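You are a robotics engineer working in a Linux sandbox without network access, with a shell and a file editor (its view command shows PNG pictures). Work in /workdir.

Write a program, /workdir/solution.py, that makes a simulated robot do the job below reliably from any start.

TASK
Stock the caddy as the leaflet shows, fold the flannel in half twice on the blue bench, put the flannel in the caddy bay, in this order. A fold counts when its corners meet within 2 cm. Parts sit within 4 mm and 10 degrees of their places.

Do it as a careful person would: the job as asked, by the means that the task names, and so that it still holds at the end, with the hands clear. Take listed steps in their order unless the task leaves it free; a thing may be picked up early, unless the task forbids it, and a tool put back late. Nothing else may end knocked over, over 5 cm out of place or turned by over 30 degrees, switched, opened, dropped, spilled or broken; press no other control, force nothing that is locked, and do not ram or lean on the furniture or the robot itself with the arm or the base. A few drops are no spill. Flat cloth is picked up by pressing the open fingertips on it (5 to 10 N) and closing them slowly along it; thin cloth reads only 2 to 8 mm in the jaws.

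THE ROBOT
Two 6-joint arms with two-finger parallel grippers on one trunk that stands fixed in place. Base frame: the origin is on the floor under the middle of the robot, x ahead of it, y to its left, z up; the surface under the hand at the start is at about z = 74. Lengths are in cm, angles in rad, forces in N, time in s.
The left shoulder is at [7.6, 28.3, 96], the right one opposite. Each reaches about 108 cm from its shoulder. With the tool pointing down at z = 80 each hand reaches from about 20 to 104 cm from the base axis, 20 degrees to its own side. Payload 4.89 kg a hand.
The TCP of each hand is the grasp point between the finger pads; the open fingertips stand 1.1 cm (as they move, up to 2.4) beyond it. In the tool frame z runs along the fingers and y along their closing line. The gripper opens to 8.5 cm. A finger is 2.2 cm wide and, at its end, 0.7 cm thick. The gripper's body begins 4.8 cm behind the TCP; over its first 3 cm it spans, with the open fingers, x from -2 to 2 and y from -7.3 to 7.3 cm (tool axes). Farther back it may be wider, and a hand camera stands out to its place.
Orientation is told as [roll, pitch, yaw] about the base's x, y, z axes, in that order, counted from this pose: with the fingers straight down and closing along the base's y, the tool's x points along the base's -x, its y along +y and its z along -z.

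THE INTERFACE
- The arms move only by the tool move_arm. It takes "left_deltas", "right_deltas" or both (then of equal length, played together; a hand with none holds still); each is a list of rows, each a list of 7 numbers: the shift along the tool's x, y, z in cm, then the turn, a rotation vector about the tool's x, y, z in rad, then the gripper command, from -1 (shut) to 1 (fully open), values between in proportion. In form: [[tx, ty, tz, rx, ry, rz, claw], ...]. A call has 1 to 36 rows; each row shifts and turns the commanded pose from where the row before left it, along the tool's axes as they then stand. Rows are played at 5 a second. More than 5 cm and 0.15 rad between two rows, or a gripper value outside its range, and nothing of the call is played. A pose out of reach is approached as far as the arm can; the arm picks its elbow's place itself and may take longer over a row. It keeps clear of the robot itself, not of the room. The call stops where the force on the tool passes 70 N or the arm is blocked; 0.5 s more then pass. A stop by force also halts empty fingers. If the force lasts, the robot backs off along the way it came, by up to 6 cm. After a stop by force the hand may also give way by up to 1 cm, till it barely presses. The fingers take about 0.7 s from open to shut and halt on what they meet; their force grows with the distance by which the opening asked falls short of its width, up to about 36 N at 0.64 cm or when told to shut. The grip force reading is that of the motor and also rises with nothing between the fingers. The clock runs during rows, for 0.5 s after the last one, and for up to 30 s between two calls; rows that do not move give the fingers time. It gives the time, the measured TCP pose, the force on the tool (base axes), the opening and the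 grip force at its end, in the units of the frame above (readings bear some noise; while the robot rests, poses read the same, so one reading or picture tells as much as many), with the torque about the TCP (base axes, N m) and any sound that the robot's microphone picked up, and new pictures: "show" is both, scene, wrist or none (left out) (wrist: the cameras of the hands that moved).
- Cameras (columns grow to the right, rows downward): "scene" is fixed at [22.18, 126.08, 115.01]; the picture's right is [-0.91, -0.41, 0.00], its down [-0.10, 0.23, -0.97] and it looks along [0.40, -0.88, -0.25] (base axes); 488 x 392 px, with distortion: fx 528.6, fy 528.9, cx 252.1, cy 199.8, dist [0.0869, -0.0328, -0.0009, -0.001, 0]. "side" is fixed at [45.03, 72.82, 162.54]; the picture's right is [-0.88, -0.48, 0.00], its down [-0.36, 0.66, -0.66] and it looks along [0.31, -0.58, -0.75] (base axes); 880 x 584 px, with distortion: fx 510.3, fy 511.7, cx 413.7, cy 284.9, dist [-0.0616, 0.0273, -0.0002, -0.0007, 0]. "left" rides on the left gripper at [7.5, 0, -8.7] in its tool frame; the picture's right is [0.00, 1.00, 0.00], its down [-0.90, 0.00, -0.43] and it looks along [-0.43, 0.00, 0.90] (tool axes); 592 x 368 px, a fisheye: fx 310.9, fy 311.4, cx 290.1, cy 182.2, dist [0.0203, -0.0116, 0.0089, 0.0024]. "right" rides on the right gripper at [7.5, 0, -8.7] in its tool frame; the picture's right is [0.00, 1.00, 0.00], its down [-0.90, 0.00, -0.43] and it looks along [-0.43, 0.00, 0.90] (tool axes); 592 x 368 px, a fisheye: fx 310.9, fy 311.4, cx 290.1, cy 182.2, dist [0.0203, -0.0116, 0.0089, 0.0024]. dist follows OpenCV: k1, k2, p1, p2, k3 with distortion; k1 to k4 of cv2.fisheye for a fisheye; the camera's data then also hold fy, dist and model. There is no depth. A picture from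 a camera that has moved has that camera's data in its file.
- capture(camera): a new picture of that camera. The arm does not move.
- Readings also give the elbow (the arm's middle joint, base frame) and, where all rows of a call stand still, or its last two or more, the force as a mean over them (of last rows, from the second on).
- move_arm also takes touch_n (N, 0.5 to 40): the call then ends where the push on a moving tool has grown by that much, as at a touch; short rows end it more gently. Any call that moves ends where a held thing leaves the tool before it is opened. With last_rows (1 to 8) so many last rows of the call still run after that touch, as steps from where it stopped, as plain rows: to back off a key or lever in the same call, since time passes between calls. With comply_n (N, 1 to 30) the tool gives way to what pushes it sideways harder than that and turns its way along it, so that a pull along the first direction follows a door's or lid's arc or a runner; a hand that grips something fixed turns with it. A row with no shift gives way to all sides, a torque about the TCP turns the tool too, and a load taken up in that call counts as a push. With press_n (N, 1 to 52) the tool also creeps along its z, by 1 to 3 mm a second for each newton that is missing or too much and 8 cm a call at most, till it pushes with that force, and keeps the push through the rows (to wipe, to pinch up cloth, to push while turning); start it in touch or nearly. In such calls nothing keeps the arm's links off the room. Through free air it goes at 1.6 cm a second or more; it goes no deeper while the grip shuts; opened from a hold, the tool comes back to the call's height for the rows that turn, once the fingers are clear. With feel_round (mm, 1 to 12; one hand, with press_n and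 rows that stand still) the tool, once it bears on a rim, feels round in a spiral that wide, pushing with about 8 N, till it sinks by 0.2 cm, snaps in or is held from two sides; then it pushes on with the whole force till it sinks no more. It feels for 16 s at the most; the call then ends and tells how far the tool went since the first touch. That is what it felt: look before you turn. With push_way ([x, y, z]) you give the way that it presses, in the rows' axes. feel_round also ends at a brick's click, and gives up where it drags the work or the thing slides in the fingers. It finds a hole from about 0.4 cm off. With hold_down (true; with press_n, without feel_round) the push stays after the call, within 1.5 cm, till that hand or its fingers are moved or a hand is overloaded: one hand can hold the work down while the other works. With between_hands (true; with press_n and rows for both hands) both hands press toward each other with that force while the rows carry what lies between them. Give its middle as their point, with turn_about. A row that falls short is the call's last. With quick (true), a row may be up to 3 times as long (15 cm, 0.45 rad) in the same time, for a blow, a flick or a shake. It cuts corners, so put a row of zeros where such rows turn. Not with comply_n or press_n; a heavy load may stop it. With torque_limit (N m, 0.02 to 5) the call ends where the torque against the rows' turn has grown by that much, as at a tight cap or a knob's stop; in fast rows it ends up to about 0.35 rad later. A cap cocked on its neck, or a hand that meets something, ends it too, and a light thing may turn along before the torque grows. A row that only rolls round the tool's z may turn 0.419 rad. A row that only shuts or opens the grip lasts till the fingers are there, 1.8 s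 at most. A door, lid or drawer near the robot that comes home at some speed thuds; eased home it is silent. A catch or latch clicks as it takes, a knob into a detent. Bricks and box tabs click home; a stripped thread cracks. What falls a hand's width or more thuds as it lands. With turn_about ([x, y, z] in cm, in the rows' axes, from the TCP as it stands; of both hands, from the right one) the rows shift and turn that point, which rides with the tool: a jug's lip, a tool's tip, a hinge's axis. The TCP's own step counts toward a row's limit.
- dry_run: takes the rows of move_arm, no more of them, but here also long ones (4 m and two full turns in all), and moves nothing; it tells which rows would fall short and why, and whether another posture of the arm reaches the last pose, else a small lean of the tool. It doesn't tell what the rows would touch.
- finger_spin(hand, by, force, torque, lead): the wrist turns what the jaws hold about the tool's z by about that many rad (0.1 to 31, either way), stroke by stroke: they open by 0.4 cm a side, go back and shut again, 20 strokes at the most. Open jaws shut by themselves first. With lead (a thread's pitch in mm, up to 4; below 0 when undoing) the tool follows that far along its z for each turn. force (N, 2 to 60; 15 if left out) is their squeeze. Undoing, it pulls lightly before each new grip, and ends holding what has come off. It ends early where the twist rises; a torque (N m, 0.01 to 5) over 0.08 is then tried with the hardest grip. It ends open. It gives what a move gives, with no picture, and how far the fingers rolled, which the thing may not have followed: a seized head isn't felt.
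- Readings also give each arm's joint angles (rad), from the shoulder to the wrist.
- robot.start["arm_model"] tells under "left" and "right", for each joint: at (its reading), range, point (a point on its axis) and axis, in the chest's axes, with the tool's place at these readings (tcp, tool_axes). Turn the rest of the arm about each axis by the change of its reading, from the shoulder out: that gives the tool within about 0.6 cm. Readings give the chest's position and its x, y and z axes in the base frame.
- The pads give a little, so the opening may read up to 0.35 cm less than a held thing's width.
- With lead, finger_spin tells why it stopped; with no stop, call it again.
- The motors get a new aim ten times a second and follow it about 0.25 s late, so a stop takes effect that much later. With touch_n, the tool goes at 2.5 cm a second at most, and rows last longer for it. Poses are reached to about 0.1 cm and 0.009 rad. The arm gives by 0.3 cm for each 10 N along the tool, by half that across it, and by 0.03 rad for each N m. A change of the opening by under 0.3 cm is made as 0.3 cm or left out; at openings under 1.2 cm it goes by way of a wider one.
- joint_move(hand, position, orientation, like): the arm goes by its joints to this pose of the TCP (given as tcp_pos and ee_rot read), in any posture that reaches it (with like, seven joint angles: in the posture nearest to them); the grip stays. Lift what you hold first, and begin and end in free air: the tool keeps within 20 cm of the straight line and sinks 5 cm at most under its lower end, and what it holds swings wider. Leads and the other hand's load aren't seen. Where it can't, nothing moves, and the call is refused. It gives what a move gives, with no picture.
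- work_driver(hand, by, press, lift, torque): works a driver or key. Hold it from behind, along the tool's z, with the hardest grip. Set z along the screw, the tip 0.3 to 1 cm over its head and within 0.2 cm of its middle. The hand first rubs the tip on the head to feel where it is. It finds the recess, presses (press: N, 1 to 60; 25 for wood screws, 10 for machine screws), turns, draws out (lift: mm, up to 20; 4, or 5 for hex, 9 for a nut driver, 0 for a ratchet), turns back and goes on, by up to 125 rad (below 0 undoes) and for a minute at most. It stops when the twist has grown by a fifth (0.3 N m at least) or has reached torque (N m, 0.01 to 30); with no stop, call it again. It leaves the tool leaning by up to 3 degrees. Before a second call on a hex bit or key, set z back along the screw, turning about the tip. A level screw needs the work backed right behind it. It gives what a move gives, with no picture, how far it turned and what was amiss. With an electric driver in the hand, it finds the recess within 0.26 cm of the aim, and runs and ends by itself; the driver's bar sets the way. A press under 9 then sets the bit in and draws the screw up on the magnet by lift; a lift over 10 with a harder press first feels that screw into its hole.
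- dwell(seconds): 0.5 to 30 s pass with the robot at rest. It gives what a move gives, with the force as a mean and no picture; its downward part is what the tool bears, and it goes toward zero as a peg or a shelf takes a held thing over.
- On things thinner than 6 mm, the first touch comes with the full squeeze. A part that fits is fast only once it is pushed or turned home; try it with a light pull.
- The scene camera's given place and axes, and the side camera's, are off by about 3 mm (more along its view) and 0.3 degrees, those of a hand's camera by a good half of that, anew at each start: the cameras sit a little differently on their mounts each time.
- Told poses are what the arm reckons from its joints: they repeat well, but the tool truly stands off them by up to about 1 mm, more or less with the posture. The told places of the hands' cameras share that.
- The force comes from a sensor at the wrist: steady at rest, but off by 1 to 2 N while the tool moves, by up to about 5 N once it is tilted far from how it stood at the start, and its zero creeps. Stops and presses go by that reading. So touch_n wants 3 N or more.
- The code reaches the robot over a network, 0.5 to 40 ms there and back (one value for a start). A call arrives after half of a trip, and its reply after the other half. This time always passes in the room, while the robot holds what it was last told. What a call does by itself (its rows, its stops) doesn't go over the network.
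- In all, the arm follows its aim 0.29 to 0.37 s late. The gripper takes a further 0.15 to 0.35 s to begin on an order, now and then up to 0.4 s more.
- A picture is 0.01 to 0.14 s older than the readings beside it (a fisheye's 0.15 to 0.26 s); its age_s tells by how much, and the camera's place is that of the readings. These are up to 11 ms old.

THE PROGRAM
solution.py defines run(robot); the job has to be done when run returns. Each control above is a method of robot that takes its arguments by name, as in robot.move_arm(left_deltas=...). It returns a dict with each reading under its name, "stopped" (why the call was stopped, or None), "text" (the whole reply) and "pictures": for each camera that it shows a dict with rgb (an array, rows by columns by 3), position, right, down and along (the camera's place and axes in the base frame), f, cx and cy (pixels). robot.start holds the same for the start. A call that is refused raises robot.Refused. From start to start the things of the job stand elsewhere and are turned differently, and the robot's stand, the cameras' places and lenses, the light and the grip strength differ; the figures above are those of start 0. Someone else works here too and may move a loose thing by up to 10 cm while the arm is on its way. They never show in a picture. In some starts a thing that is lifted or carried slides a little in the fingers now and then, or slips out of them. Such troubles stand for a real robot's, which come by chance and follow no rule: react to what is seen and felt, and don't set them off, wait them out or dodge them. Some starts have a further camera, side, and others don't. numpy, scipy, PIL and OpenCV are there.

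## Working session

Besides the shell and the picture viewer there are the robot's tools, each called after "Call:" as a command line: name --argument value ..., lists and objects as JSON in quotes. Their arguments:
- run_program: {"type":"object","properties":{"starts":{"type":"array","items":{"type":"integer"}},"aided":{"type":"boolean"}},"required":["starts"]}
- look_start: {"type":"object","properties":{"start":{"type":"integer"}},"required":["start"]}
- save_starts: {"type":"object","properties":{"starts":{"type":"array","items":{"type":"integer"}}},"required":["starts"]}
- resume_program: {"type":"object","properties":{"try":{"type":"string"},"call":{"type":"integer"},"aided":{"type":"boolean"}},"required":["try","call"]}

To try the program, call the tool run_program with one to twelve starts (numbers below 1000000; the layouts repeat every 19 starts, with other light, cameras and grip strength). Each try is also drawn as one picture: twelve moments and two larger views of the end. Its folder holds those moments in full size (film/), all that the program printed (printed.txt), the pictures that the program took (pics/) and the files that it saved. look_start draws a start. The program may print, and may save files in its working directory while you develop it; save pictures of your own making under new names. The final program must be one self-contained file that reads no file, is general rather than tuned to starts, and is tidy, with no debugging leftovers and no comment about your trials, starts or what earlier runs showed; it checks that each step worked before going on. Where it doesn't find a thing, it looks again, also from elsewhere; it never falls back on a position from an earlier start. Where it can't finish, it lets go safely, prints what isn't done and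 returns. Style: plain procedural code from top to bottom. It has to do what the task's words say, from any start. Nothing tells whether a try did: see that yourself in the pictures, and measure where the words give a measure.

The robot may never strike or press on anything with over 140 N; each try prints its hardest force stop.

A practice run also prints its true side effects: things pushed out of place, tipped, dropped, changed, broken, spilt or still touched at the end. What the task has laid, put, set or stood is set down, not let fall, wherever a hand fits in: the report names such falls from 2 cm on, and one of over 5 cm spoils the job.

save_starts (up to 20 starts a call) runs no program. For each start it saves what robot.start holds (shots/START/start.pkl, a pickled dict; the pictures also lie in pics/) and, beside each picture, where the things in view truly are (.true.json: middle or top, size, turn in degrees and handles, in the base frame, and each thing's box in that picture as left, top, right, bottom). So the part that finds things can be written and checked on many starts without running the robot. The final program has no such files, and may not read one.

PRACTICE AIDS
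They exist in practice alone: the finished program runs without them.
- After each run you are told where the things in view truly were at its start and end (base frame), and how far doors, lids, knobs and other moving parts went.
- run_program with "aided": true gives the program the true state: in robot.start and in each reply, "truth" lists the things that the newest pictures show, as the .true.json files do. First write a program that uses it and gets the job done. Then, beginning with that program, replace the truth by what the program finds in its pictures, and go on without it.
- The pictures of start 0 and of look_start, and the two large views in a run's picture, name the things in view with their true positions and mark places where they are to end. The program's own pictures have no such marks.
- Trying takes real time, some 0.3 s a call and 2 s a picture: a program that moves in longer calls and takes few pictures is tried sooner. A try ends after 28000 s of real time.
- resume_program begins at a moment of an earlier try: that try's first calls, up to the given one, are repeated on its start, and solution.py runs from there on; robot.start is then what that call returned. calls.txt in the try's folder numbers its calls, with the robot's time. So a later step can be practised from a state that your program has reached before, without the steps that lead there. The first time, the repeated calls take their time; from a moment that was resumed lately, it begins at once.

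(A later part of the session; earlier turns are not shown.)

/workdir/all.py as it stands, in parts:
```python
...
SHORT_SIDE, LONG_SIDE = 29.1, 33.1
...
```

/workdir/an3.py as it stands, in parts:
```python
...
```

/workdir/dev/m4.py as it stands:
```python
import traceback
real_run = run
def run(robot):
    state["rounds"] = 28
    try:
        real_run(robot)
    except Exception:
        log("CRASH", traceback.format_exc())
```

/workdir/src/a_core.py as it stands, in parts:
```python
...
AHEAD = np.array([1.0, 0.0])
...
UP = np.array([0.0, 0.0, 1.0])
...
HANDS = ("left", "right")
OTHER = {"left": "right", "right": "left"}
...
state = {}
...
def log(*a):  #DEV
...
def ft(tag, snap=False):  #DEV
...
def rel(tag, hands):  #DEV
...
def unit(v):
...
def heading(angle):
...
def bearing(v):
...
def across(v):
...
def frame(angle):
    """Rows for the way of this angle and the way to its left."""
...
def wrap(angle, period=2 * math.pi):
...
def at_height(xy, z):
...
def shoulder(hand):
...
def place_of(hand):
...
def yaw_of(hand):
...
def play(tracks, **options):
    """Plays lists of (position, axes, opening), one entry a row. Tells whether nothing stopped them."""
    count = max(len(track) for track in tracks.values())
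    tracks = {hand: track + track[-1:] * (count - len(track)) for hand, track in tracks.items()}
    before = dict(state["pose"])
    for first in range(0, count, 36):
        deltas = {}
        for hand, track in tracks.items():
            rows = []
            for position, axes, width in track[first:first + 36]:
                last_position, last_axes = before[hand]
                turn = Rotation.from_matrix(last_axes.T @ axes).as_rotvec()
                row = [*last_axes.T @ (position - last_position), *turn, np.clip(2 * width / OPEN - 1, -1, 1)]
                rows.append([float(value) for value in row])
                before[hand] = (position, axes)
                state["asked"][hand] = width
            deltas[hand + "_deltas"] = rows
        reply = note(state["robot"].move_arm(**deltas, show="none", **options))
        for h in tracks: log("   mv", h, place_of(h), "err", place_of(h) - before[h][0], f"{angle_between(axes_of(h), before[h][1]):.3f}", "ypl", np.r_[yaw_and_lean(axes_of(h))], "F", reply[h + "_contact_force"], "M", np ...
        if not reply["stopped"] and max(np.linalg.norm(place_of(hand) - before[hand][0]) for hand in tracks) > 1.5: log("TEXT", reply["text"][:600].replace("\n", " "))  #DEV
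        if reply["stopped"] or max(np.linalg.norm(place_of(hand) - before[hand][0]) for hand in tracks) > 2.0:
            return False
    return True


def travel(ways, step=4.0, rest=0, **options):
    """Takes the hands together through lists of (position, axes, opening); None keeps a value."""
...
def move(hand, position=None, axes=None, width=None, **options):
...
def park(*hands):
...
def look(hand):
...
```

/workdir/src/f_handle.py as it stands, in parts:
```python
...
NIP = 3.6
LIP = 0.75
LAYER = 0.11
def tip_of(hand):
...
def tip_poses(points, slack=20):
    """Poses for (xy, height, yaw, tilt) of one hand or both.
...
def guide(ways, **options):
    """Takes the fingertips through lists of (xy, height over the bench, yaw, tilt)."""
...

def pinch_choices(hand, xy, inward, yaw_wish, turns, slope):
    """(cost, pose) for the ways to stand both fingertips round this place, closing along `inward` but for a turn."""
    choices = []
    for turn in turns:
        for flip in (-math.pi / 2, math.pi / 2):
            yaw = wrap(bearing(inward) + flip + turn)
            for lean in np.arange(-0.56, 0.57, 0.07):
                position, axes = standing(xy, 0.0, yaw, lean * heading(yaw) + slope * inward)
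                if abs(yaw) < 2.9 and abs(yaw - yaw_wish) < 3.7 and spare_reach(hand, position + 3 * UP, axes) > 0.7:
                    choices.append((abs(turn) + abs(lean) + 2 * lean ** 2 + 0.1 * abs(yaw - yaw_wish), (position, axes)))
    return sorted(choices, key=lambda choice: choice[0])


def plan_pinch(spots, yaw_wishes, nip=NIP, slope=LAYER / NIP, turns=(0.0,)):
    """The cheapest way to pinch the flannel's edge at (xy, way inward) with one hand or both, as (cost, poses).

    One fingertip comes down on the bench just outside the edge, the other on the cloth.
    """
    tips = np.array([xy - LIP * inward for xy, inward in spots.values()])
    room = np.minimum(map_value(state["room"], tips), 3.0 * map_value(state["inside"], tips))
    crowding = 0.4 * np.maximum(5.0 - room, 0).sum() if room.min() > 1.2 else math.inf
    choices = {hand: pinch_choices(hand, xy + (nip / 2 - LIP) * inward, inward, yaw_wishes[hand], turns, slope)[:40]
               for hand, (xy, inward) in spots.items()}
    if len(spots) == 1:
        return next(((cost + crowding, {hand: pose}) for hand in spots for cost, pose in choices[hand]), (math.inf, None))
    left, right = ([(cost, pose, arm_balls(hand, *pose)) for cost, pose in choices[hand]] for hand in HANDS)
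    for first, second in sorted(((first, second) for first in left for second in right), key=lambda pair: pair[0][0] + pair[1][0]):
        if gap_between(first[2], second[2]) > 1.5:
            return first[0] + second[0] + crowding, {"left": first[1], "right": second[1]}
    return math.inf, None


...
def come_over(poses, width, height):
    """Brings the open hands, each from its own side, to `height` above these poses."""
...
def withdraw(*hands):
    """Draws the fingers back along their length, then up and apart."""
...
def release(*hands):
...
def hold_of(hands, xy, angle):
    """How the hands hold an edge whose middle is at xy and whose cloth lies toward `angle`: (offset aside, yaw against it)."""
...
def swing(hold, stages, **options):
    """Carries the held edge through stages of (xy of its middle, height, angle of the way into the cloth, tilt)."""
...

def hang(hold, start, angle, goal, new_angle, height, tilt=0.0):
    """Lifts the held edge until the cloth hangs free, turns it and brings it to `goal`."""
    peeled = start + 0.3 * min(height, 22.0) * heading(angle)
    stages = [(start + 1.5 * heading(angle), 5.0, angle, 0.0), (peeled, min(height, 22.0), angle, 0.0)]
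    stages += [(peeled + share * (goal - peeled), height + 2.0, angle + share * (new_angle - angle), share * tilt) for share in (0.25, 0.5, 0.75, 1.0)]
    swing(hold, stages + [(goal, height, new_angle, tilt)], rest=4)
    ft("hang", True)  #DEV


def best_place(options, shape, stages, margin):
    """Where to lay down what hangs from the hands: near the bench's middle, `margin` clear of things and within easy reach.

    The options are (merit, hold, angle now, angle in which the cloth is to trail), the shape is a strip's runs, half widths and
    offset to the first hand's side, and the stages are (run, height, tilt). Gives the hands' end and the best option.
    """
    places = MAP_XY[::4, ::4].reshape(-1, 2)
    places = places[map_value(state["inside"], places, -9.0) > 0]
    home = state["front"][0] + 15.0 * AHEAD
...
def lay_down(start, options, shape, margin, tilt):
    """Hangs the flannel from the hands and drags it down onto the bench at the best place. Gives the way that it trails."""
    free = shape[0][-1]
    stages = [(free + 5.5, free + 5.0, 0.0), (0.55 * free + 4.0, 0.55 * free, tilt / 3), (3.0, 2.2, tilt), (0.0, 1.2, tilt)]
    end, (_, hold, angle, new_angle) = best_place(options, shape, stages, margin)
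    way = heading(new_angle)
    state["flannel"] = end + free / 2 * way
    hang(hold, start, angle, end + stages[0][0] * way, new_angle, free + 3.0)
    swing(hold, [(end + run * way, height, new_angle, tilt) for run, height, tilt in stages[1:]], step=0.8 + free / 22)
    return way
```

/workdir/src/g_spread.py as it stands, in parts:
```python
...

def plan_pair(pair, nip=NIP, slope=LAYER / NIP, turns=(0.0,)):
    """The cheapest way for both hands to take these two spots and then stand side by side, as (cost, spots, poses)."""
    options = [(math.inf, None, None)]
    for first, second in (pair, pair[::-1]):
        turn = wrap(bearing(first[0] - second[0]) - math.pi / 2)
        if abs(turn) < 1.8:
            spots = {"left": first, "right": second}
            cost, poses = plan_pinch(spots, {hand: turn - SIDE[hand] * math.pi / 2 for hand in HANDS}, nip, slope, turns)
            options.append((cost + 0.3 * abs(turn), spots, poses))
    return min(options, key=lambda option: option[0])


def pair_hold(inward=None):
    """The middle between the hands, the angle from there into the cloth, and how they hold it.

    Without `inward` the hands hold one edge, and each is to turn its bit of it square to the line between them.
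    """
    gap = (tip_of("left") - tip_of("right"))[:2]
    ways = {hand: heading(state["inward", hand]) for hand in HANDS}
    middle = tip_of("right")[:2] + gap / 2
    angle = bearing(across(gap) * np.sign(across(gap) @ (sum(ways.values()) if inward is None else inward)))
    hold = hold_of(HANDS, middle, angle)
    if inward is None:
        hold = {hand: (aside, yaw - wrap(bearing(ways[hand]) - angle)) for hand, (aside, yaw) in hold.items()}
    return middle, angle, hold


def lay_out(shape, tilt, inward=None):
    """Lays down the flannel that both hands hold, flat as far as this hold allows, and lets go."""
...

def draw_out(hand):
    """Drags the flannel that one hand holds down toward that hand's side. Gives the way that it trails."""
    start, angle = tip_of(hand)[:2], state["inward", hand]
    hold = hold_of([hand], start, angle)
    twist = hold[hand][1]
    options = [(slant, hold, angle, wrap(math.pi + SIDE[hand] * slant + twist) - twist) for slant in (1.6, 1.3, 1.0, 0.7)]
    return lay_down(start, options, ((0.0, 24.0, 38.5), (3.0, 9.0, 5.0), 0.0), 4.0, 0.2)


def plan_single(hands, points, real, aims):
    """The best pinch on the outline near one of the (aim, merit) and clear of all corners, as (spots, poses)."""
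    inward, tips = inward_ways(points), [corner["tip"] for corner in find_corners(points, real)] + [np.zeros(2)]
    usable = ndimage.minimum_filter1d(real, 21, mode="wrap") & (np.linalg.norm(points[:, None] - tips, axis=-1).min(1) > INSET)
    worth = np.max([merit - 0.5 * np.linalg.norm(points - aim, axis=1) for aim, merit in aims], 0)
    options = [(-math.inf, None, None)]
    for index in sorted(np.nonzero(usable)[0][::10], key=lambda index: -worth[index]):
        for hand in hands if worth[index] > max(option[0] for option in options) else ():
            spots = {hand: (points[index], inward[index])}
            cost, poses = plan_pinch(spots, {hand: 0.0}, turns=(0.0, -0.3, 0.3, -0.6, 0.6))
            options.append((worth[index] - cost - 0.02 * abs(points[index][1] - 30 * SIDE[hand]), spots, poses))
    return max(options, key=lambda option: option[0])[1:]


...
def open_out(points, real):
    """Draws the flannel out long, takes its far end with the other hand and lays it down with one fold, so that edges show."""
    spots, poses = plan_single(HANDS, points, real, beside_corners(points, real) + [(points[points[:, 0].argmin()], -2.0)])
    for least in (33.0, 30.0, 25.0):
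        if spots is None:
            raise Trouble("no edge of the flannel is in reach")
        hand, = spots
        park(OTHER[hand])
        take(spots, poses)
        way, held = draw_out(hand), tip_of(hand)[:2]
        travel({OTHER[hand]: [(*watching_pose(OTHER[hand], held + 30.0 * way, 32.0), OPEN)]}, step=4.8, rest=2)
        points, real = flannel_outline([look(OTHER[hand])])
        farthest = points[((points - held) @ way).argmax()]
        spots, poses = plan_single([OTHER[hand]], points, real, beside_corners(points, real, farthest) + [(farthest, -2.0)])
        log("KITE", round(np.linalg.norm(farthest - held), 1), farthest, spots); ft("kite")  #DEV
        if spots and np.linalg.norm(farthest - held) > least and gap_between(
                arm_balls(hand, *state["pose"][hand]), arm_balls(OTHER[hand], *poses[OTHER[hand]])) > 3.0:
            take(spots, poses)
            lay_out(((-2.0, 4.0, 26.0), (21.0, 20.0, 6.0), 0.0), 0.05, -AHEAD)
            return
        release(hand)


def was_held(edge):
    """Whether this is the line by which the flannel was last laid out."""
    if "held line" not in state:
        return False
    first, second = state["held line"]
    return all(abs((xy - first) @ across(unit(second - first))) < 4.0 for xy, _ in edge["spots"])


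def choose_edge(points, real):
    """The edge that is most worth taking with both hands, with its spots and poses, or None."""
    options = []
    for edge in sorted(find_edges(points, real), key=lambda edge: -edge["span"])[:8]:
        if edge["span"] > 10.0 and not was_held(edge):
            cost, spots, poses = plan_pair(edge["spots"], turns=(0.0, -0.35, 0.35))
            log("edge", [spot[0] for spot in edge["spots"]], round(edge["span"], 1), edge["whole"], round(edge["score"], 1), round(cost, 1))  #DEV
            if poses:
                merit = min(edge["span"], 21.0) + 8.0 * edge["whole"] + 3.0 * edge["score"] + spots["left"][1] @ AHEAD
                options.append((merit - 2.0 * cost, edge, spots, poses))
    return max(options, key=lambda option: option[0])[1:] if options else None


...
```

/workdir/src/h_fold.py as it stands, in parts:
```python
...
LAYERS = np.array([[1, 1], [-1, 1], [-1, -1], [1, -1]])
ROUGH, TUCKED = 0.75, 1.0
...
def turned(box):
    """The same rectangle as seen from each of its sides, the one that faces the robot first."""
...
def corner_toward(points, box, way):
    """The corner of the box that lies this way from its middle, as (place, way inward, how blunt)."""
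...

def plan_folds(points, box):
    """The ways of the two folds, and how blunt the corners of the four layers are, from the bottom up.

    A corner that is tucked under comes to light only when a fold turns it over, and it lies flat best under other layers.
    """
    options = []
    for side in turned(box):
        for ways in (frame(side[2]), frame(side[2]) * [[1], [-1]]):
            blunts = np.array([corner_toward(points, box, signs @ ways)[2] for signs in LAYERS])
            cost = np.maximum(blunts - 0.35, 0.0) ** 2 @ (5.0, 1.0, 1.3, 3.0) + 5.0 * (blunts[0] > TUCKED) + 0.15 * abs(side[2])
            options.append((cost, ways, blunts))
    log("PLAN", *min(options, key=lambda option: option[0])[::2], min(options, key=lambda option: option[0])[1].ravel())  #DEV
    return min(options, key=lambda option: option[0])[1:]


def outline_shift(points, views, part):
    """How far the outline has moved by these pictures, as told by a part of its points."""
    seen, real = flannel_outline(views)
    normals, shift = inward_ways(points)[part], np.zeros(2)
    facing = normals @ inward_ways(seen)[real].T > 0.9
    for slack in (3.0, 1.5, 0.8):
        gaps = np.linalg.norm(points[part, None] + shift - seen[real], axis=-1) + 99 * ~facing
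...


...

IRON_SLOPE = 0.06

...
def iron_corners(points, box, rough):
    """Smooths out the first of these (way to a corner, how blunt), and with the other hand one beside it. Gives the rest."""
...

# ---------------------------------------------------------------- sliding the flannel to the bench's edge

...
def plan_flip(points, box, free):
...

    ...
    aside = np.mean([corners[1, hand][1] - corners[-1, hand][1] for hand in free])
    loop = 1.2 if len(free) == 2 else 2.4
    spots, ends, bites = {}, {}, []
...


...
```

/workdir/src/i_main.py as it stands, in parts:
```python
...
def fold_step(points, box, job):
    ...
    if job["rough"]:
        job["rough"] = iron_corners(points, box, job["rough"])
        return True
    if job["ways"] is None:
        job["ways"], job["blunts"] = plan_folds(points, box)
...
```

View /workdir/v/a.png

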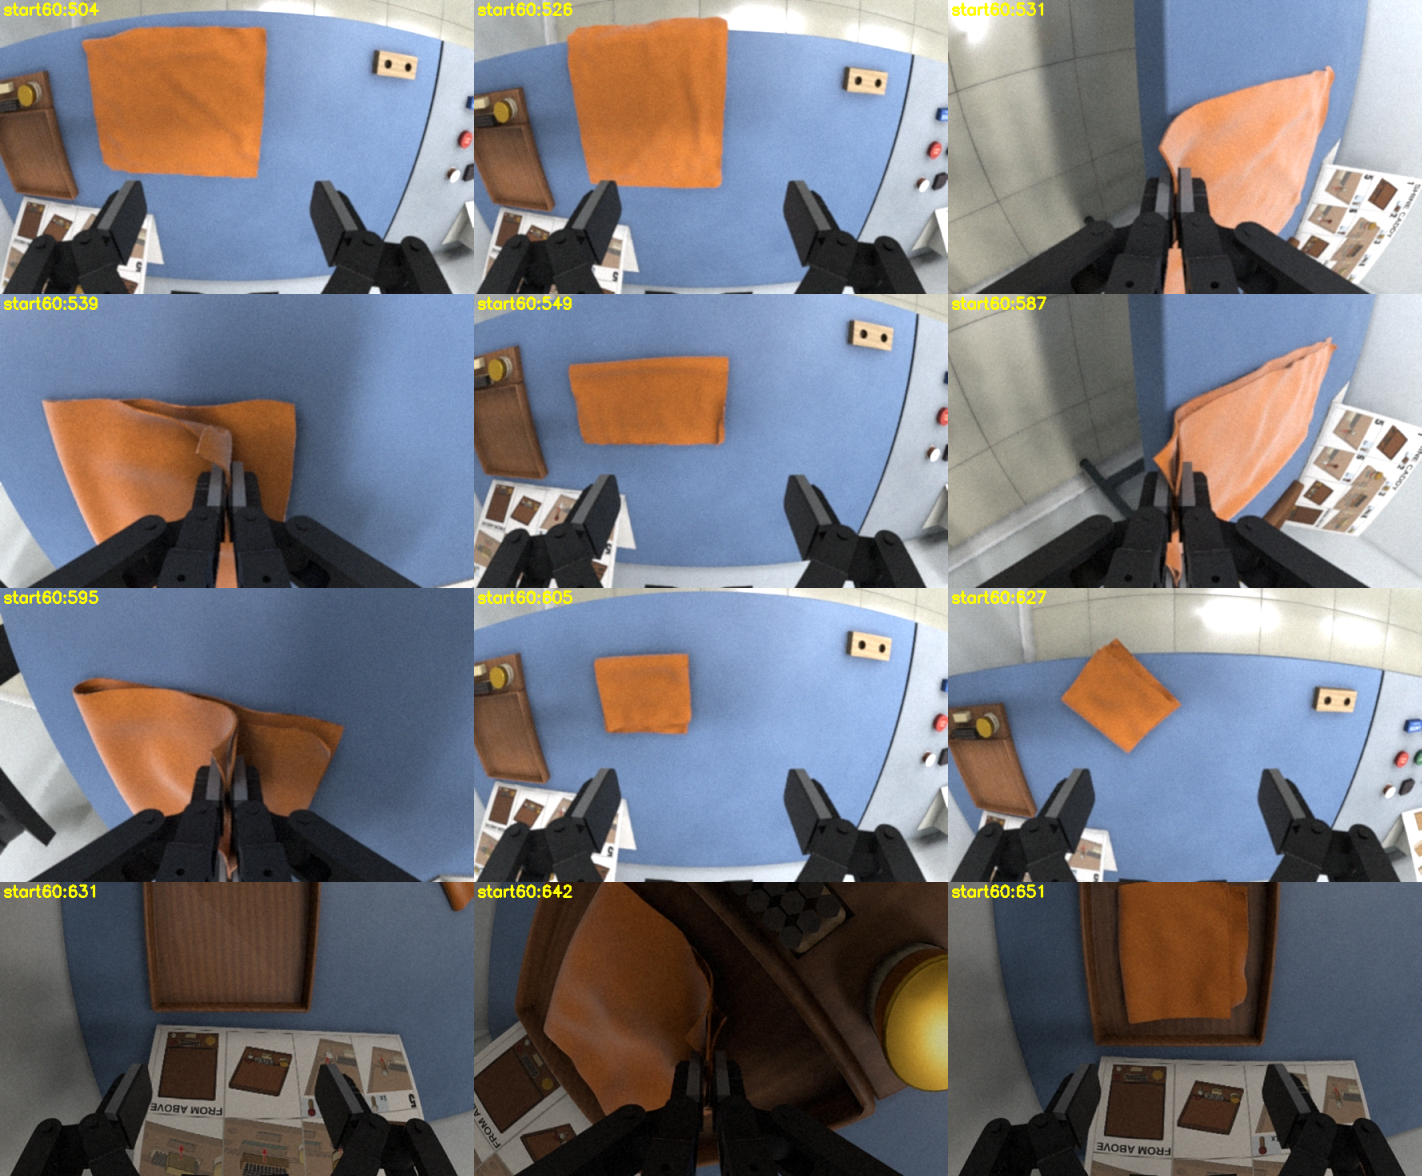

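```bash
cd /workdir && python3 an3.py 042 "bites|FT (gripped|top|down|opened|stroked)|REL (gripped|down) left|shift \[" | awk '/==/{print;n=0;next} /bites/{n++} n==2' | grep -v "gripped.*o0.2[0-9]\|opened.*o0.2[567] t[3-9]\|edge" | cut -c1-150 | head -70
```

```text
== 042_start60
583 bites [2.35 2.33] spots [59.41 4.55] [59.45 -6.03] ends [81.24 4.68] [81.3 -5.91] aside 0.02
589 gripped (57.9 7.7 2.9) (85.6 7.2 1.4) (86.3 7.9 0.1) (57.5 7.7 1.7) f1 1.6 f2 28.8 o0.48 t2.9
589 REL gripped left [59.42 4.54 74.74] 0.27
591 top (72.9 7.9 10.2) (85.0 6.9 1.3) (85.7 7.6 0.1) (71.9 8.0 9.6) f1 1.6 f2 16.8 o0.3 t10.7
593 shift [-0.13 -0.43] 1.0
597 down (81.3 7.7 3.9) (85.1 6.9 1.3) (85.7 7.6 0.1) (80.3 7.8 3.7) f1 1.5 f2 6.5 o0.26 t4.4
597 REL down left [80.29 4.51 75.51] 0.27
601 stroked (83.6 8.0 0.1) (85.1 6.9 1.4) (85.7 7.6 0.1) (82.7 8.2 1.6) f1 1.8 f2 3.4 o0.26 t2.5
647 stroked (77.4 -32.6 0.6) (78.6 -30.8 1.8) (77.7 -30.2 0.6) (77.5 -33.5 2.3) f1 1.9 f2 3.7 o0.26 t3.4
== 042_start61
402 bites [2.14 2.11] spots [49.57 6.18] [49.56 -4.81] ends [72.83 6.38] [72.87 -4.61] aside 0.16
408 gripped (76.6 -7.8 0.1) (48.0 -8.0 2.5) (47.9 -8.3 2.8) (76.1 -8.1 1.6) f1 1.6 f2 28.8 o0.51 t3.0
408 REL gripped left [49.61 6.23 74.82] 0.24
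410 top (76.5 -7.8 0.1) (64.7 -7.9 10.3) (64.9 -8.2 10.6) (76.0 -8.1 1.6) f1 1.6 f2 15.7 o0.3 t10.9
412 shift [-0.36 -0.01] 1.0
416 down (76.5 -7.8 0.1) (73.5 -7.8 4.0) (73.7 -8.1 4.1) (76.0 -8.1 1.6) f1 1.6 f2 4.9 o0.27 t4.2
416 REL down left [72.75 6.38 75.49] 0.24
420 stroked (76.5 -7.8 0.1) (75.8 -8.2 0.8) (76.6 -8.2 0.7) (76.4 -8.4 0.6) f1 0.8 f2 1.1 o0.27 t1.4
464 opened (70.1 -26.5 4.8) (71.2 -26.3 5.2) (70.6 -26.8 5.5) (70.6 -26.6 5.3) f1 0.8 f2 1.2 o0.24 t5.5
466 stroked (68.3 -24.8 0.6) (69.6 -24.5 1.4) (68.5 -24.8 1.5) (68.4 -24.7 1.4) f1 1.1 f2 1.6 o0.26 t2.3
== 042_start62
561 bites [2.34 2.33] spots [49.58 3.77] [49.58 -5.] ends [76.25 3.67] [76.27 -5.1] aside -0.13
567 gripped (48.1 6.9 3.2) (48.5 7.1 2.5) (80.7 7.0 0.2) (79.5 7.2 0.2) f1 1.2 f2 32.7 o0.48 t3.2
567 REL gripped left [49.63 3.73 74.86] 0.24
569 top (67.5 6.8 11.5) (67.5 7.0 11.0) (80.6 7.0 0.2) (79.4 7.1 0.2) f1 1.2 f2 17.3 o0.29 t12.1
571 shift [-0.32 -0.14] 1.0
575 down (77.6 6.8 4.0) (77.4 7.0 3.6) (80.7 6.9 0.1) (79.7 7.1 0.2) f1 1.0 f2 5.0 o0.27 t4.5
575 REL down left [76.39 3.64 75.72] 0.27
579 stroked (80.4 6.9 0.6) (79.4 7.3 0.6) (80.6 7.0 0.1) (80.0 7.2 0.2) f1 1.1 f2 1.3 o0.27 t1.8
625 stroked (68.0 -25.3 1.2) (67.8 -26.3 1.2) (68.2 -25.0 0.6) (67.9 -25.3 0.6) f1 1.0 f2 1.5 o0.27 t2.4
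== 042_start63
451 bites [2.12 2.14] spots [54.59 4.52] [54.58 -6.11] ends [77.7 4.47] [77.64 -6.16] aside 0.02
457 gripped (53.0 8.2 2.4) (81.0 7.9 1.0) (81.6 7.7 0.2) (53.0 7.6 2.1) f1 1.0 f2 28.7 o0.51 t3.0
457 REL gripped left [54.65 4.54 74.7] 0.23
459 top (69.6 8.1 10.2) (81.0 7.9 1.0) (81.6 7.7 0.1) (69.5 7.5 9.9) f1 1.1 f2 15.7 o0.3 t11.0
461 shift [-0.31 -0.15] 1.0
465 down (78.2 8.1 3.6) (81.1 7.9 1.0) (81.6 7.6 0.1) (78.0 7.4 3.4) f1 1.1 f2 4.9 o0.27 t4.4
465 REL down left [77.61 4.46 75.52] 0.23
467 opened (80.3 8.1 2.2) (81.2 7.8 1.1) (81.6 7.7 0.1) (79.3 7.5 2.8) f1 1.3 f2 3.6 o0.27 t2.8
469 stroked (80.8 8.1 0.9) (81.3 7.8 1.0) (81.6 7.7 0.1) (80.2 7.6 1.7) f1 1.1 f2 2.1 o0.27 t2.1
515 stroked (73.1 -36.1 1.9) (73.3 -35.4 1.8) (73.4 -34.8 0.9) (73.6 -36.7 2.3) f1 1.1 f2 2.4 o0.27 t2.8
== 042_start64
374 bites [2.28 2.17] spots [59.7 3.32] [59.72 -5.64] ends [86.11 3.33] [86.35 -5.63] aside -0.38
380 gripped (90.3 5.9 0.1) (89.3 7.2 0.1) (58.2 6.8 3.3) (57.7 5.8 2.8) f1 1.6 f2 32.7 o0.49 t3.3
380 REL gripped left [59.71 3.28 74.78] 0.23
382 top (89.5 5.6 0.1) (88.6 6.9 0.1) (76.1 7.0 11.9) (75.4 5.9 11.8) f1 1.6 f2 18.3 o0.3 t12.0
384 shift [-0.66 -0.5] 1.0
388 down (89.5 5.5 0.1) (89.0 6.6 0.1) (85.6 6.8 4.4) (85.0 5.7 4.5) f1 1.3 f2 6.3 o0.26 t4.7
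388 REL down left [84.83 3.14 75.76] 0.23
392 stroked (89.5 5.6 0.1) (89.0 6.8 0.1) (89.0 6.7 0.3) (88.3 6.3 0.5) f1 1.3 f2 1.4 o0.26 t1.9
436 opened (81.1 -35.7 4.0) (79.9 -36.5 4.7) (79.9 -36.7 4.9) (79.5 -37.5 4.6) f1 1.6 f2 2.5 o0.24 t4.9
438 stroked (79.5 -34.7 1.2) (78.7 -34.9 1.0) (78.6 -35.2 1.1) (78.5 -36.3 0.9) f1 1.1 f2 1.9 o0.25 t2.9
== 042_start69
494 bites [2.17 2.13] spots [64.38 3.6] [64.37 -5.19] ends [91.22 3.58] [91.28 -5.21] aside -0.08
500 gripped (62.6 7.2 2.7) (62.8 6.8 2.3) (95.4 7.0 0.1) (95.1 7.2 1.4) f1 1.3 f2 32.9 o0.51 t3.0
500 REL gripped left [64.37 3.61 74.85] 0.32
502 top (80.4 7.3 11.4) (80.3 6.9 11.1) (94.6 7.0 0.1) (94.3 7.1 1.4) f1 1.3 f2 18.1 o0.29 t11.5
504 shift [0.07 0.34] 1.0
508 down (90.3 7.3 4.0) (90.0 6.9 3.8) (94.6 7.0 0.1) (94.3 7.1 1.4) f1 1.3 f2 5.9 o0.27 t4.1
508 REL down left [90.26 3.65 75.53] 0.32
512 stroked (94.1 7.4 1.2) (93.7 7.1 1.3) (94.6 7.0 0.1) (94.3 7.2 1.2) f1 1.2 f2 1.5 o0.27 t1.6
558 stroked (84.0 -25.4 1.7) (83.7 -26.3 1.5) (84.5 -24.8 0.8) (84.3 -25.1 1.9) f1 1.2 f2 1.8 o0.25 t2.9
```

```bash
cd /workdir && for a in 69:377:386 63:362:371; do IFS=: read s lo hi <<<$a; awk -F'|' -v lo=$lo -v hi=$hi '$2>lo && $2<hi' runs/042_start$s/log.txt | sed -E 's/^\[([0-9]+)\|([0-9]+)\|[0-9]+\]/\2/; s/ +/ /g; s/sides.*//' | grep -v "mv left" | cut -c1-190; done; for a in 60:362:372 63:274:284 62:353:363; do IFS=: read s lo hi <<<$a; echo; awk -F'|' -v lo=$lo -v hi=$hi '$2>lo && $2<hi' runs/042_start$s/log.txt | sed -E 's/^\[([0-9]+)\|([0-9]+)\|[0-9]+\]/\2/; s/ +/ /g; s/sides.*//' | grep -A9 "PINCH left" | cut -c1-260; done
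```

```text
379 mv right [ 95.97 -13.17 79.32] err [-0.07 0.02 -0.02] 0.003 ypl [0.74 0.19 0.1 ] F [-0.9, 0.3, 0.6] M [10.5 -6.8 0.2] w 0.0 18.0 
380 mv right [ 95.96 -13.21 76.56] err [-0.08 -0.02 0.82] 0.004 ypl [0.74 0.19 0.1 ] F [-0.2, 0.3, 1.8] M [ 3.6 -2.3 0.4] w 0.0 17.9 stopped in row 9 (right hand): the force on the tool chan
380 IRON {'right': array([ 98.82, -15.52])} 4.2 {'right': np.float64(0.22)}
381 mv right [ 97.47 -14.65 76.31] err [ 0.1 0.12 -0.25] 0.007 ypl [0.73 0.19 0.1 ] F [-1.6, 1.3, 4.0] M [ 0.2 -4.1 2.2] w 4.24 0.0 {'press_n': 5.0} 
382 FT ironing [[67.5, -16.2, 74.3], [68.6, 13.0, 74.1], [102.2, 11.4, 74.1], [101.1, -17.5, 74.1]] open 0.99 top 75.0 
383 mv right [ 96.91 -14.96 80.13] err [ 0.01 -0. -0.11] 0.009 ypl [0.73 0.2 0.1 ] F [-0.7, 0.3, -0.2] M [ 8.2 -7.5 -0.3] w 4.16 0.1 
384 mv right [ 96.83 -14.85 89.31] err [ 0. 0.05 -0.02] 0.009 ypl [0.74 0.22 0.07] F [-0.5, 0.3, -0.6] M [ 9. -5.3 -0.4] w 4.16 0.1 
385 FT ironed [[72.2, -20.1, 74.2], [71.6, 9.1, 74.1], [104.3, 4.4, 74.2], [99.5, -17.6, 85.8]] open 0.84 top 87.8 
364 mv right [ 79.96 -13.28 79.44] err [-0.01 0.02 0.04] 0.007 ypl [ 0.75 0.04 -0.04] F [-0.5, 0.1, 0.7] M [ 4.1 -4.6 -3.8] w 0.0 30.5 
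365 mv right [ 79.97 -13.23 76.58] err [0. 0.07 0.78] 0.006 ypl [ 0.75 0.04 -0.05] F [-0.9, -0.2, 2.8] M [ 6.2 -3.9 -1.7] w 0.0 30.1 stopped in row 10 (right hand): the force on the tool cha
365 IRON {'right': array([ 82.89, -16.42])} 4.9 {'right': np.float64(0.18)}
366 mv right [ 81.68 -15.01 76.08] err [ 0.04 -0. -0.5 ] 0.008 ypl [ 0.76 0.04 -0.04] F [-1.0, 0.8, 4.1] M [-3.4 3.6 -0.2] w 4.98 0.1 {'press_n': 5.0} 
367 FT ironing [[58.5, -18.9, 74.5], [81.6, -18.2, 74.1], [88.8, 12.6, 74.1], [59.8, 13.9, 74.1]] open 0.94 top 75.3 
368 mv right [ 81.6 -14.95 79.88] err [ 0.03 -0.07 -0.19] 0.001 ypl [ 0.76 0.04 -0.04] F [-0.2, 0.0, 0.5] M [1.4 1.5 2.9] w 4.86 0.1 
369 mv right [ 81.66 -15.02 89.46] err [-0.03 0.04 0.06] 0.003 ypl [ 0.76 0. -0. ] F [-0.2, -0.6, 0.5] M [-3. -7. -1.] w 4.79 0.0 
370 FT ironed [[60.0, -20.2, 74.8], [84.1, -18.9, 74.1], [90.0, 10.8, 74.1], [61.1, 12.5, 74.1]] open 0.93 top 75.7 

369 PINCH left [66.18 -0.55] 3.6 h -0.14 w 0.12 1.8 ypl [-0.77 0.02 0.02]
369 PINCH right [ 82.4 -13.97] 3.6 h 0.08 w 0.39 38.9 ypl [2.48 0.02 0.03]
369 place [64. 1.] angle 0.00 room 7.1 inside 2.9 strain 0.15 5
370 mv left [66.95 0.55 80.66] err [-32.32 -11.53 -29.42] 1.044 ypl [-0.69 -0. -0. ] F [0.5, 0.0, 0.9] M [6.1 2.7 3. ] w 0.09 0.0 stopped in row 3 (left hand): the held thing left the tool; the commanded pose is now the measured one 
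370 mv right [ 83.31 -12.96 80.72] err [-15.99 -3.1 -29.32] 1.069 ypl [ 2.45 -0. -0.01] F [0.1, -0.2, 0.3] M [ 4.1 -6. 2. ] w 0.39 39.5 stopped in row 3 (left hand): the held thing left the tool; the commanded pose is now the measured one 
370 TROUBLE an arm was stopped while it carried the flannel
371 FT trouble [[73.3, -3.7, 74.2], [88.9, -14.5, 81.2], [62.6, 0.1, 74.6], [84.3, 15.5, 74.1]] open 0.51 top 81.2 
371 place [64. 0.] angle 0.00 room 7.1 inside 2.9 strain 0.14 5

281 PINCH left [85.08 10.85] 3.6 h 0.26 w 0.34 8.1 ypl [-0.32 -0.14 0.01]
281 PINCH right [67.31 14.27] 3.6 h 0.06 w 0.19 6.4 ypl [-0.2 0.13 -0.05]
281 place [59. 2.] angle -0.00 room 10.5 inside 2.5 strain 0.11 9
282 mv left [ 86.47 6.29 105.96] err [-8.16 -5.05 -4.3 ] 1.519 ypl [ 0.05 0.14 -0.11] F [-0.4, 0.1, -0.5] M [ 3. -3.2 6. ] w 0.27 4.7 
282 mv right [ 68.48 5.34 105.35] err [-26.07 12.85 -4.88] 1.548 ypl [ 0.04 0.14 -0.02] F [0.1, 0.5, 1.1] M [6.8 2.4 6.1] w 0.15 4.0 
282 TEXT time: 511.6 left_tcp_pos: [86.47, 6.29, 105.96] left_ee_rot: [-0.114, -0.138, 0.061] left_contact_force: [-0.4, 0.1, -0.5] left_moment: [-0.02, -0.04, -0.06] left_width: 0.27 left_grip_force: 4.7 left_joint angles: [0.246, 0.942, 0.0, 0.447, 1.553, 1.
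282 TROUBLE an arm was stopped while it carried the flannel
283 FT trouble [[60.2, 4.4, 75.9], [67.5, 7.9, 95.5], [89.3, 7.8, 103.8], [90.2, 4.2, 76.9]] open 0.12 top 104.6 
283 place [59. 0.] angle -0.00 room 10.9 inside 2.5 strain 0.11 9

360 PINCH left [82.5 12.01] 3.6 h 0.06 w 0.07 40.7 ypl [-0.24 -0.07 -0.02]
360 PINCH right [59.84 15.53] 3.6 h -0.02 w 0.24 9.5 ypl [-0.14 0. -0.03]
360 place [54. 0.] angle -0.00 room 5.5 inside 2.5 strain 0.07 3
361 mv left [ 89.29 12.06 112.04] err [-0.65 0.37 1.65] 0.557 ypl [ 1.01 0.27 -0.1 ] F [0.0, -0.6, 0.7] M [-4.1 -2.2 4. ] w 0.0 32.9 stopped in row 26 (left hand): the held thing left the tool; the commanded pose is now the measured one 
361 mv right [ 78.21 -7.2 112.08] err [-11.79 4.49 1.67] 0.606 ypl [1.01 0.03 0.01] F [-0.6, -0.3, -0.3] M [ 3.1 -10.2 1.1] w 0.2 8.8 stopped in row 26 (left hand): the held thing left the tool; the commanded pose is now the measured one 
361 TROUBLE the flannel slipped out of the fingers
362 FT trouble [[81.9, -15.5, 85.4], [74.6, -10.4, 111.2], [75.1, -8.4, 85.9], [87.7, -8.3, 75.0]] open 0.15 top 111.2 
```

```bash
cd /workdir && grep -n "|282|" runs/042_start63/log.txt | cut -c1-900 | tail -3; sed -n '282,284p' runs/042_start63/calls.txt | cut -c1-400; grep -c "stopped while it carried" runs/039*/log.txt runs/038*/log.txt runs/042*/log.txt | tr '\n' ' '
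```

```text
415:[512|282|671]    mv right [ 68.48   5.34 105.35] err [-26.07  12.85  -4.88] 1.548 ypl [ 0.04  0.14 -0.02] F [0.1, 0.5, 1.1] M [6.8 2.4 6.1] w 0.15 4.0   
416:[512|282|671] TEXT time: 511.6 left_tcp_pos: [86.47, 6.29, 105.96] left_ee_rot: [-0.114, -0.138, 0.061] left_contact_force: [-0.4, 0.1, -0.5] left_moment: [-0.02, -0.04, -0.06] left_width: 0.27 left_grip_force: 4.7 left_joint angles: [0.246, 0.942, 0.0, 0.447, 1.553, 1.504, 0.305] left_elbow: [39.21, 32.91, 121.01] right_tcp_pos: [68.48, 5.34, 105.35] right_ee_rot: [-0.028, -0.136, 0.043] right_contact_force: [0.1, 0.5, 1.1] right_moment: [-0.06, 0.02, -0.07] right_width: 0.15 right_grip_force: 4.0 right_joint angles: [0.503, 0.653, 0.0, 0.956, 1.719, 1.656, 0.457] right_elbow: [28.31, -28.91, 129.81] right hand
417:[512|282|671] TROUBLE an arm was stopped while it carried the flannel
282 511.6 s move_arm
283 511.7 s capture
284 519.8 s move_arm
runs/039_start57/log.txt:0 runs/039_start58/log.txt:0 runs/039_start59/log.txt:0 runs/039_start67/log.txt:0 runs/039_start70/log.txt:0 runs/039_start72/log.txt:0 runs/038_start32/log.txt:0 runs/038_start33/log.txt:0 runs/038_start34/log.txt:0 runs/038_start35/log.txt:0 runs/038_start36/log.txt:0 runs/038_start37/log.txt:0 runs/038_start38/log.txt:0 runs/038_start39/log.txt:0 runs/038_start40/log.txt:0 runs/038_start41/log.txt:1 runs/038_start45/log.txt:0 runs/038_start48/log.txt:0 runs/042_start60/log.txt:1 runs/042_start61/log.txt:0 runs/042_start62/log.txt:0 runs/042_start63/log.txt:1 runs/042_start64/log.txt:0 runs/042_start69/log.txt:0 
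```

```bash
cd /workdir && python3 - <<'E'
def sub(p,a,b):
    t=open(p).read(); assert t.count(a)==1,(p,a,t.count(a)); open(p,'w').write(t.replace(a,b))
def between(p,a,b,new):
    t=open(p).read(); i=t.index(a); j=t.index(b,i); open(p,'w').write(t[:i]+new+t[j:])
f='src/f_handle.py'
between(f,"def hang(hold","def best_place",'''def hang(hold, start, angle, goal, new_angle, height):
    """Peels the flannel off the bench by the held edge until it hangs free, turns it and brings it to `goal`."""
    toward = unit(state["flannel"] - start)
    peeled = start + 6.6 * toward
    stages = [(start + 1.5 * toward, 5.0, angle, 0.0), (peeled, 22.0, angle, 0.0)]
    stages += [(peeled + share * (goal - peeled), height + 2.0, angle + share * (new_angle - angle), 0.0) for share in (0.25, 0.5, 0.75, 1.0)]
    swing(hold, stages + [(goal, height, new_angle, 0.0)], rest=4)
    ft("hang", True)  #DEV


''')
sub(f,'''    state["flannel"] = end + free / 2 * way
    hang(hold, start, angle, end + stages[0][0] * way, new_angle, free + 3.0)
''','''    hang(hold, start, angle, end + stages[0][0] * way, new_angle, free + 3.0)
    state["flannel"] = end + free / 2 * way
''')
g='src/g_spread.py'
between(g,"def pair_hold","def draw_out",'''def lay_out(shape, tilt, one_edge):
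    """Lays the flannel that both hands hold so that it trails away from the robot. Gives the way that it trails.

    Hands that hold `one_edge` each turn their bit of it square to the line between them.
    """
    gap = (tip_of("left") - tip_of("right"))[:2]
    middle, angle = tip_of("right")[:2] + gap / 2, bearing(-across(gap))
    hold = {hand: (aside, yaw - one_edge * wrap(state["inward", hand] - angle, math.pi))
            for hand, (aside, yaw) in hold_of(HANDS, middle, angle).items()}
    options = [(-2.5 * abs(slant), hold, angle, state["front"][1] + slant) for slant in (0.0, -0.25, 0.25, -0.5, 0.5)]
    way = lay_down(middle, options, shape, 5.0, tilt)
    state.update(creases=[tip_of(hand)[:2] for hand in HANDS], creases_up=False)
    rel("laid", HANDS)  #DEV
    return way


def turns_over(left, right, inward):
    """Whether the cloth that lies this way from the hands' places comes to lie upside down when it is laid out."""
    return across(left - right) @ inward > 0


def lay_sheet(offset=0.0):
    """Lays out the flannel that hangs by one edge, with its middle `offset` toward the left hand, and lets go.

    The pinches leave creases. Where the sheet is turned over these stand up, and the fingers stroke them out as they leave.
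    """
    turned_over = turns_over(tip_of("left")[:2], tip_of("right")[:2], heading(state["inward", "left"]))
    way = lay_out(((-4.0, LONG_SIDE - 2.0), (LONG_SIDE / 2,) * 2, offset), 0.5, True)
    state["creases_up"] = turned_over
    log("TURNED", turned_over)  #DEV
    if turned_over:
        travel({hand: [(None, None, 1.4), (None, None, 3.0)] for hand in HANDS}, rest=2)
        [look(h) for h in HANDS]; rel("loosed", HANDS)  #DEV
        guide({hand: [(tip_of(hand)[:2] - run * way, height, yaw_of(hand), tilt * way)
                      for run, height, tilt in ((0.0, 0.9, 0.0), (1.5, 0.6, -0.1), (6.5, 0.6, -0.1))] for hand in HANDS}, step=0.6)
        [look(h) for h in HANDS]; rel("swept", HANDS)  #DEV
        withdraw(*HANDS)
    else:
        release(*HANDS)


''')
sub(g,'''            lay_out(((-2.0, 4.0, 26.0), (21.0, 20.0, 6.0), 0.0), 0.05, -AHEAD)
''','''            lay_out(((-2.0, 4.0, 26.0), (21.0, 20.0, 6.0), 0.0), 0.05, False)
            release(*HANDS)
''')
sub(g,'''    if "held line" not in state:
        return False
    first, second = state["held line"]
''','''    if "creases" not in state:
        return False
    first, second = state["creases"]
''')
sub(g,'''3.0 * edge["score"] + spots["left"][1] @ AHEAD
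''','''3.0 * edge["score"]
                merit += 3.0 * turns_over(spots["left"][0], *spots["right"])
''')
sub(g,'''def plan_pair(pair, nip=NIP, slope=LAYER / NIP, turns=(0.0,)):''','''def plan_pair(pair):''')
sub(g,'''for hand in HANDS}, nip, slope, turns)''','''for hand in HANDS}, (0.0, -0.35, 0.35))''')
sub(g,'''plan_pair(edge["spots"], turns=(0.0, -0.35, 0.35))''','''plan_pair(edge["spots"])''')
sub(g,'''{hand: 0.0}, turns=(0.0, -0.3, 0.3, -0.6, 0.6))''','''{hand: 0.0}, (0.0, -0.3, 0.3, -0.6, 0.6))''')
sub(f,"def pinch_choices(hand, xy, inward, yaw_wish, turns, slope):","def pinch_choices(hand, xy, inward, yaw_wish, turns):")
sub(f,"lean * heading(yaw) + slope * inward)","lean * heading(yaw) + LAYER / NIP * inward)")
sub(f,"def plan_pinch(spots, yaw_wishes, nip=NIP, slope=LAYER / NIP, turns=(0.0,)):","def plan_pinch(spots, yaw_wishes, turns):")
sub(f,"xy + (nip / 2 - LIP) * inward, inward, yaw_wishes[hand], turns, slope)","xy + (NIP / 2 - LIP) * inward, inward, yaw_wishes[hand], turns)")
h='src/h_fold.py'
between(h,"IRON_SLOPE = 0.06","# ---------------------------------------------------------------- sliding",'''def sweep_corner(xy, inward, blunt):
    """Sweeps the shut fingertips just over the cloth and out over this corner, so that a tip which is turned up lies out again."""
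    hand = "left" if xy[1] > 0 else "right"
    run = (2.0 * blunt + 3.0) * inward
    start = xy + run - 0.8 * inward
    farther = max(start, start - run, key=lambda place: np.linalg.norm(place - shoulder(hand)[:2]))
    position, axes = tip_poses({hand: (farther, 0.0, wrap(bearing(inward) + math.pi / 2, math.pi), 0.0)}, slack=0)[hand]
    position = position + at_height(start - farther, 0.0)
    park(OTHER[hand])
    come_over({hand: (position, axes)}, 0.0, 3.0)
    move(hand, position - 0.6 * UP, axes, step=0.4, touch_n=3.0)
    log("IRON", hand, xy, round(blunt, 1), round(place_of(hand)[2] - position[2], 2))  #DEV
    position[2] = place_of(hand)[2] + 0.3
    travel({hand: [(position, axes), (position - at_height(run, 0.0),)]}, step=0.6)
    ft("ironing", True)  #DEV
    withdraw(hand)
    ft("ironed", True)  #DEV


''')
between(h,"def plan_folds","def outline_shift",'''def plan_folds(points, box):
    """The ways of the two folds, and how blunt the corners of the four layers are, from the bottom up.

    A corner that is tucked under comes to light only when a fold turns it over, and it lies flat best between other layers.
    Corners that curl up do best in the outer layers, where they come to curl toward the others.
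    """
    options = []
    for side in turned(box):
        for ways in (frame(side[2]), frame(side[2]) * [[1], [-1]]):
            places, _, blunts = map(np.array, zip(*(corner_toward(points, box, signs @ ways) for signs in LAYERS)))
            creased = np.linalg.norm(places[:, None] - state.get("creases", [(0.0, 0.0)]), axis=-1).min(1) < 10.0
            blunts -= 0.6 * creased * state.get("creases_up", False)
            cost = np.maximum(blunts - 0.35, 0.0) ** 2 @ (5.0, 1.0, 1.3, 3.0) + 5.0 * (blunts[0] > TUCKED) + 0.15 * abs(side[2])
            cost += creased @ ((0.0, 0.5, 0.5, 0.0) if state.get("creases_up") else (0.3, 0.1, 0.3, 1.2))
            options.append((cost, ways, blunts))
    log("PLAN", *min(options, key=lambda option: option[0])[::2], min(options, key=lambda option: option[0])[1].ravel())  #DEV
    return min(options, key=lambda option: option[0])[1:]


''')
sub(h,"loop = 1.2 if len(free) == 2 else 2.4","loop = 1.2 if len(free) == 2 else 1.4")
i='src/i_main.py'
sub(i,'''        job["rough"] = iron_corners(points, box, job["rough"])
        return True
''','''        for way, blunt in job["rough"]:
            sweep_corner(*corner_toward(points, box, way)[:2], blunt)
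        job["rough"] = []
        return True
''')
sub('src/a_core.py','reply["text"][:600]','reply["text"][520:1000]')
E
./b.sh dev/m4.py; python3 lint.py; grep -n "held line\|pair_hold\|iron_corners\|hang(" src/*.py; cat t30.py | head -40
```

```text
dups set() 2225
unused ['run']
dups set() 2138
src/e_flannel.py:172:def overhang(xy):
src/f_handle.py:198:def hang(hold, start, angle, goal, new_angle, height):
src/f_handle.py:245:    hang(hold, start, angle, end + stages[0][0] * way, new_angle, free + 3.0)
src/h_fold.py:50:    droops = all(overhang(corner_of(box, signs)) > -0.5 for signs in CORNERS[:2])
src/h_fold.py:196:    if overhang(box[:2]) < -box[3] / 2:
src/h_fold.py:238:    return xy + (overhang(xy) - 0.3) / math.cos(angle - state["front"][1]) * heading(angle)
src/i_main.py:6:    return all(OVERHANG - 0.9 < overhang(corner_of(box, signs)) < OVERHANG + 0.8 for signs in CORNERS[:2])
src/i_main.py:29:        if abs(box[2] - state["front"][1] - math.pi / 4) < 0.3 and abs(overhang(corner_of(box, CORNERS[0])) - CORNER_OVERHANG) < 0.8:
from t26 import *
import off
off.log=log
def fake_slide(options,width):
    t=time.time(); (cost,stages),box,goal=min(((plan_slide(*o),*o[:2]) for o in options),key=lambda p:p[0][0])
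    print('    slide cost %.2f'%cost,box,goal,'n',stages and len(stages),'t %.1f'%(time.time()-t))
    if stages:
        for st in (stages[0],stages[-1]): print('      ',{h:(p[0].round(1).tolist(),np.r_[yaw_and_lean(p[1])].round(2).tolist()) for h,p in st.items()})
    return stages and wrap(goal[2]-box[2])
off.slide=fake_slide
off.iron=lambda spots,poses,width: print('    iron',{h:(spots[h][0],np.r_[yaw_and_lean(poses[h][1])]) for h in poses},round(width,1))
off.flip=lambda points,box,free: print('    flip',free,plan_flip(points,box,free) and '')
off.put_in_bay=lambda *a: print('    bay'); off.centre_in_bay=lambda:0
I=np.eye(2)
for run,n,folds,ways,rough in [('039_start57',413,0,None,None),('039_start57',528,0,None,[]),('039_start67',499,0,None,[]),('039_start67',499,0,-I,[]),('039_start58',596,0,I,[]),('039_start58',619,1,I,[]),('039_start58',619,1,I*[[1],[-1]],[]),('039_start58',619,1,I,[(np.array([1,1.]),1.2),(np.array([1,-1.]),1)]),('039_start72',530,1,I[::-1],[]),('039_start67',555,1,I[::-1],[]),('039_start67',578,2,I[::-1],[]),('039_start58',687,2,frame(0.75*np.pi),[])]:
    vs=load_round(run,n); pts,real=flannel_outline(vs); print(run,n,np.round(vs[1]['T']['flannel']['own_corners'],1).tolist())
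    box=neat_box(pts,folds,1.3)
    if box is None: continue
    job=dict(folds=folds,ways=ways,rough=rough,attempt=0,blunts=np.zeros(4)); fold_step(pts,box,job)
```

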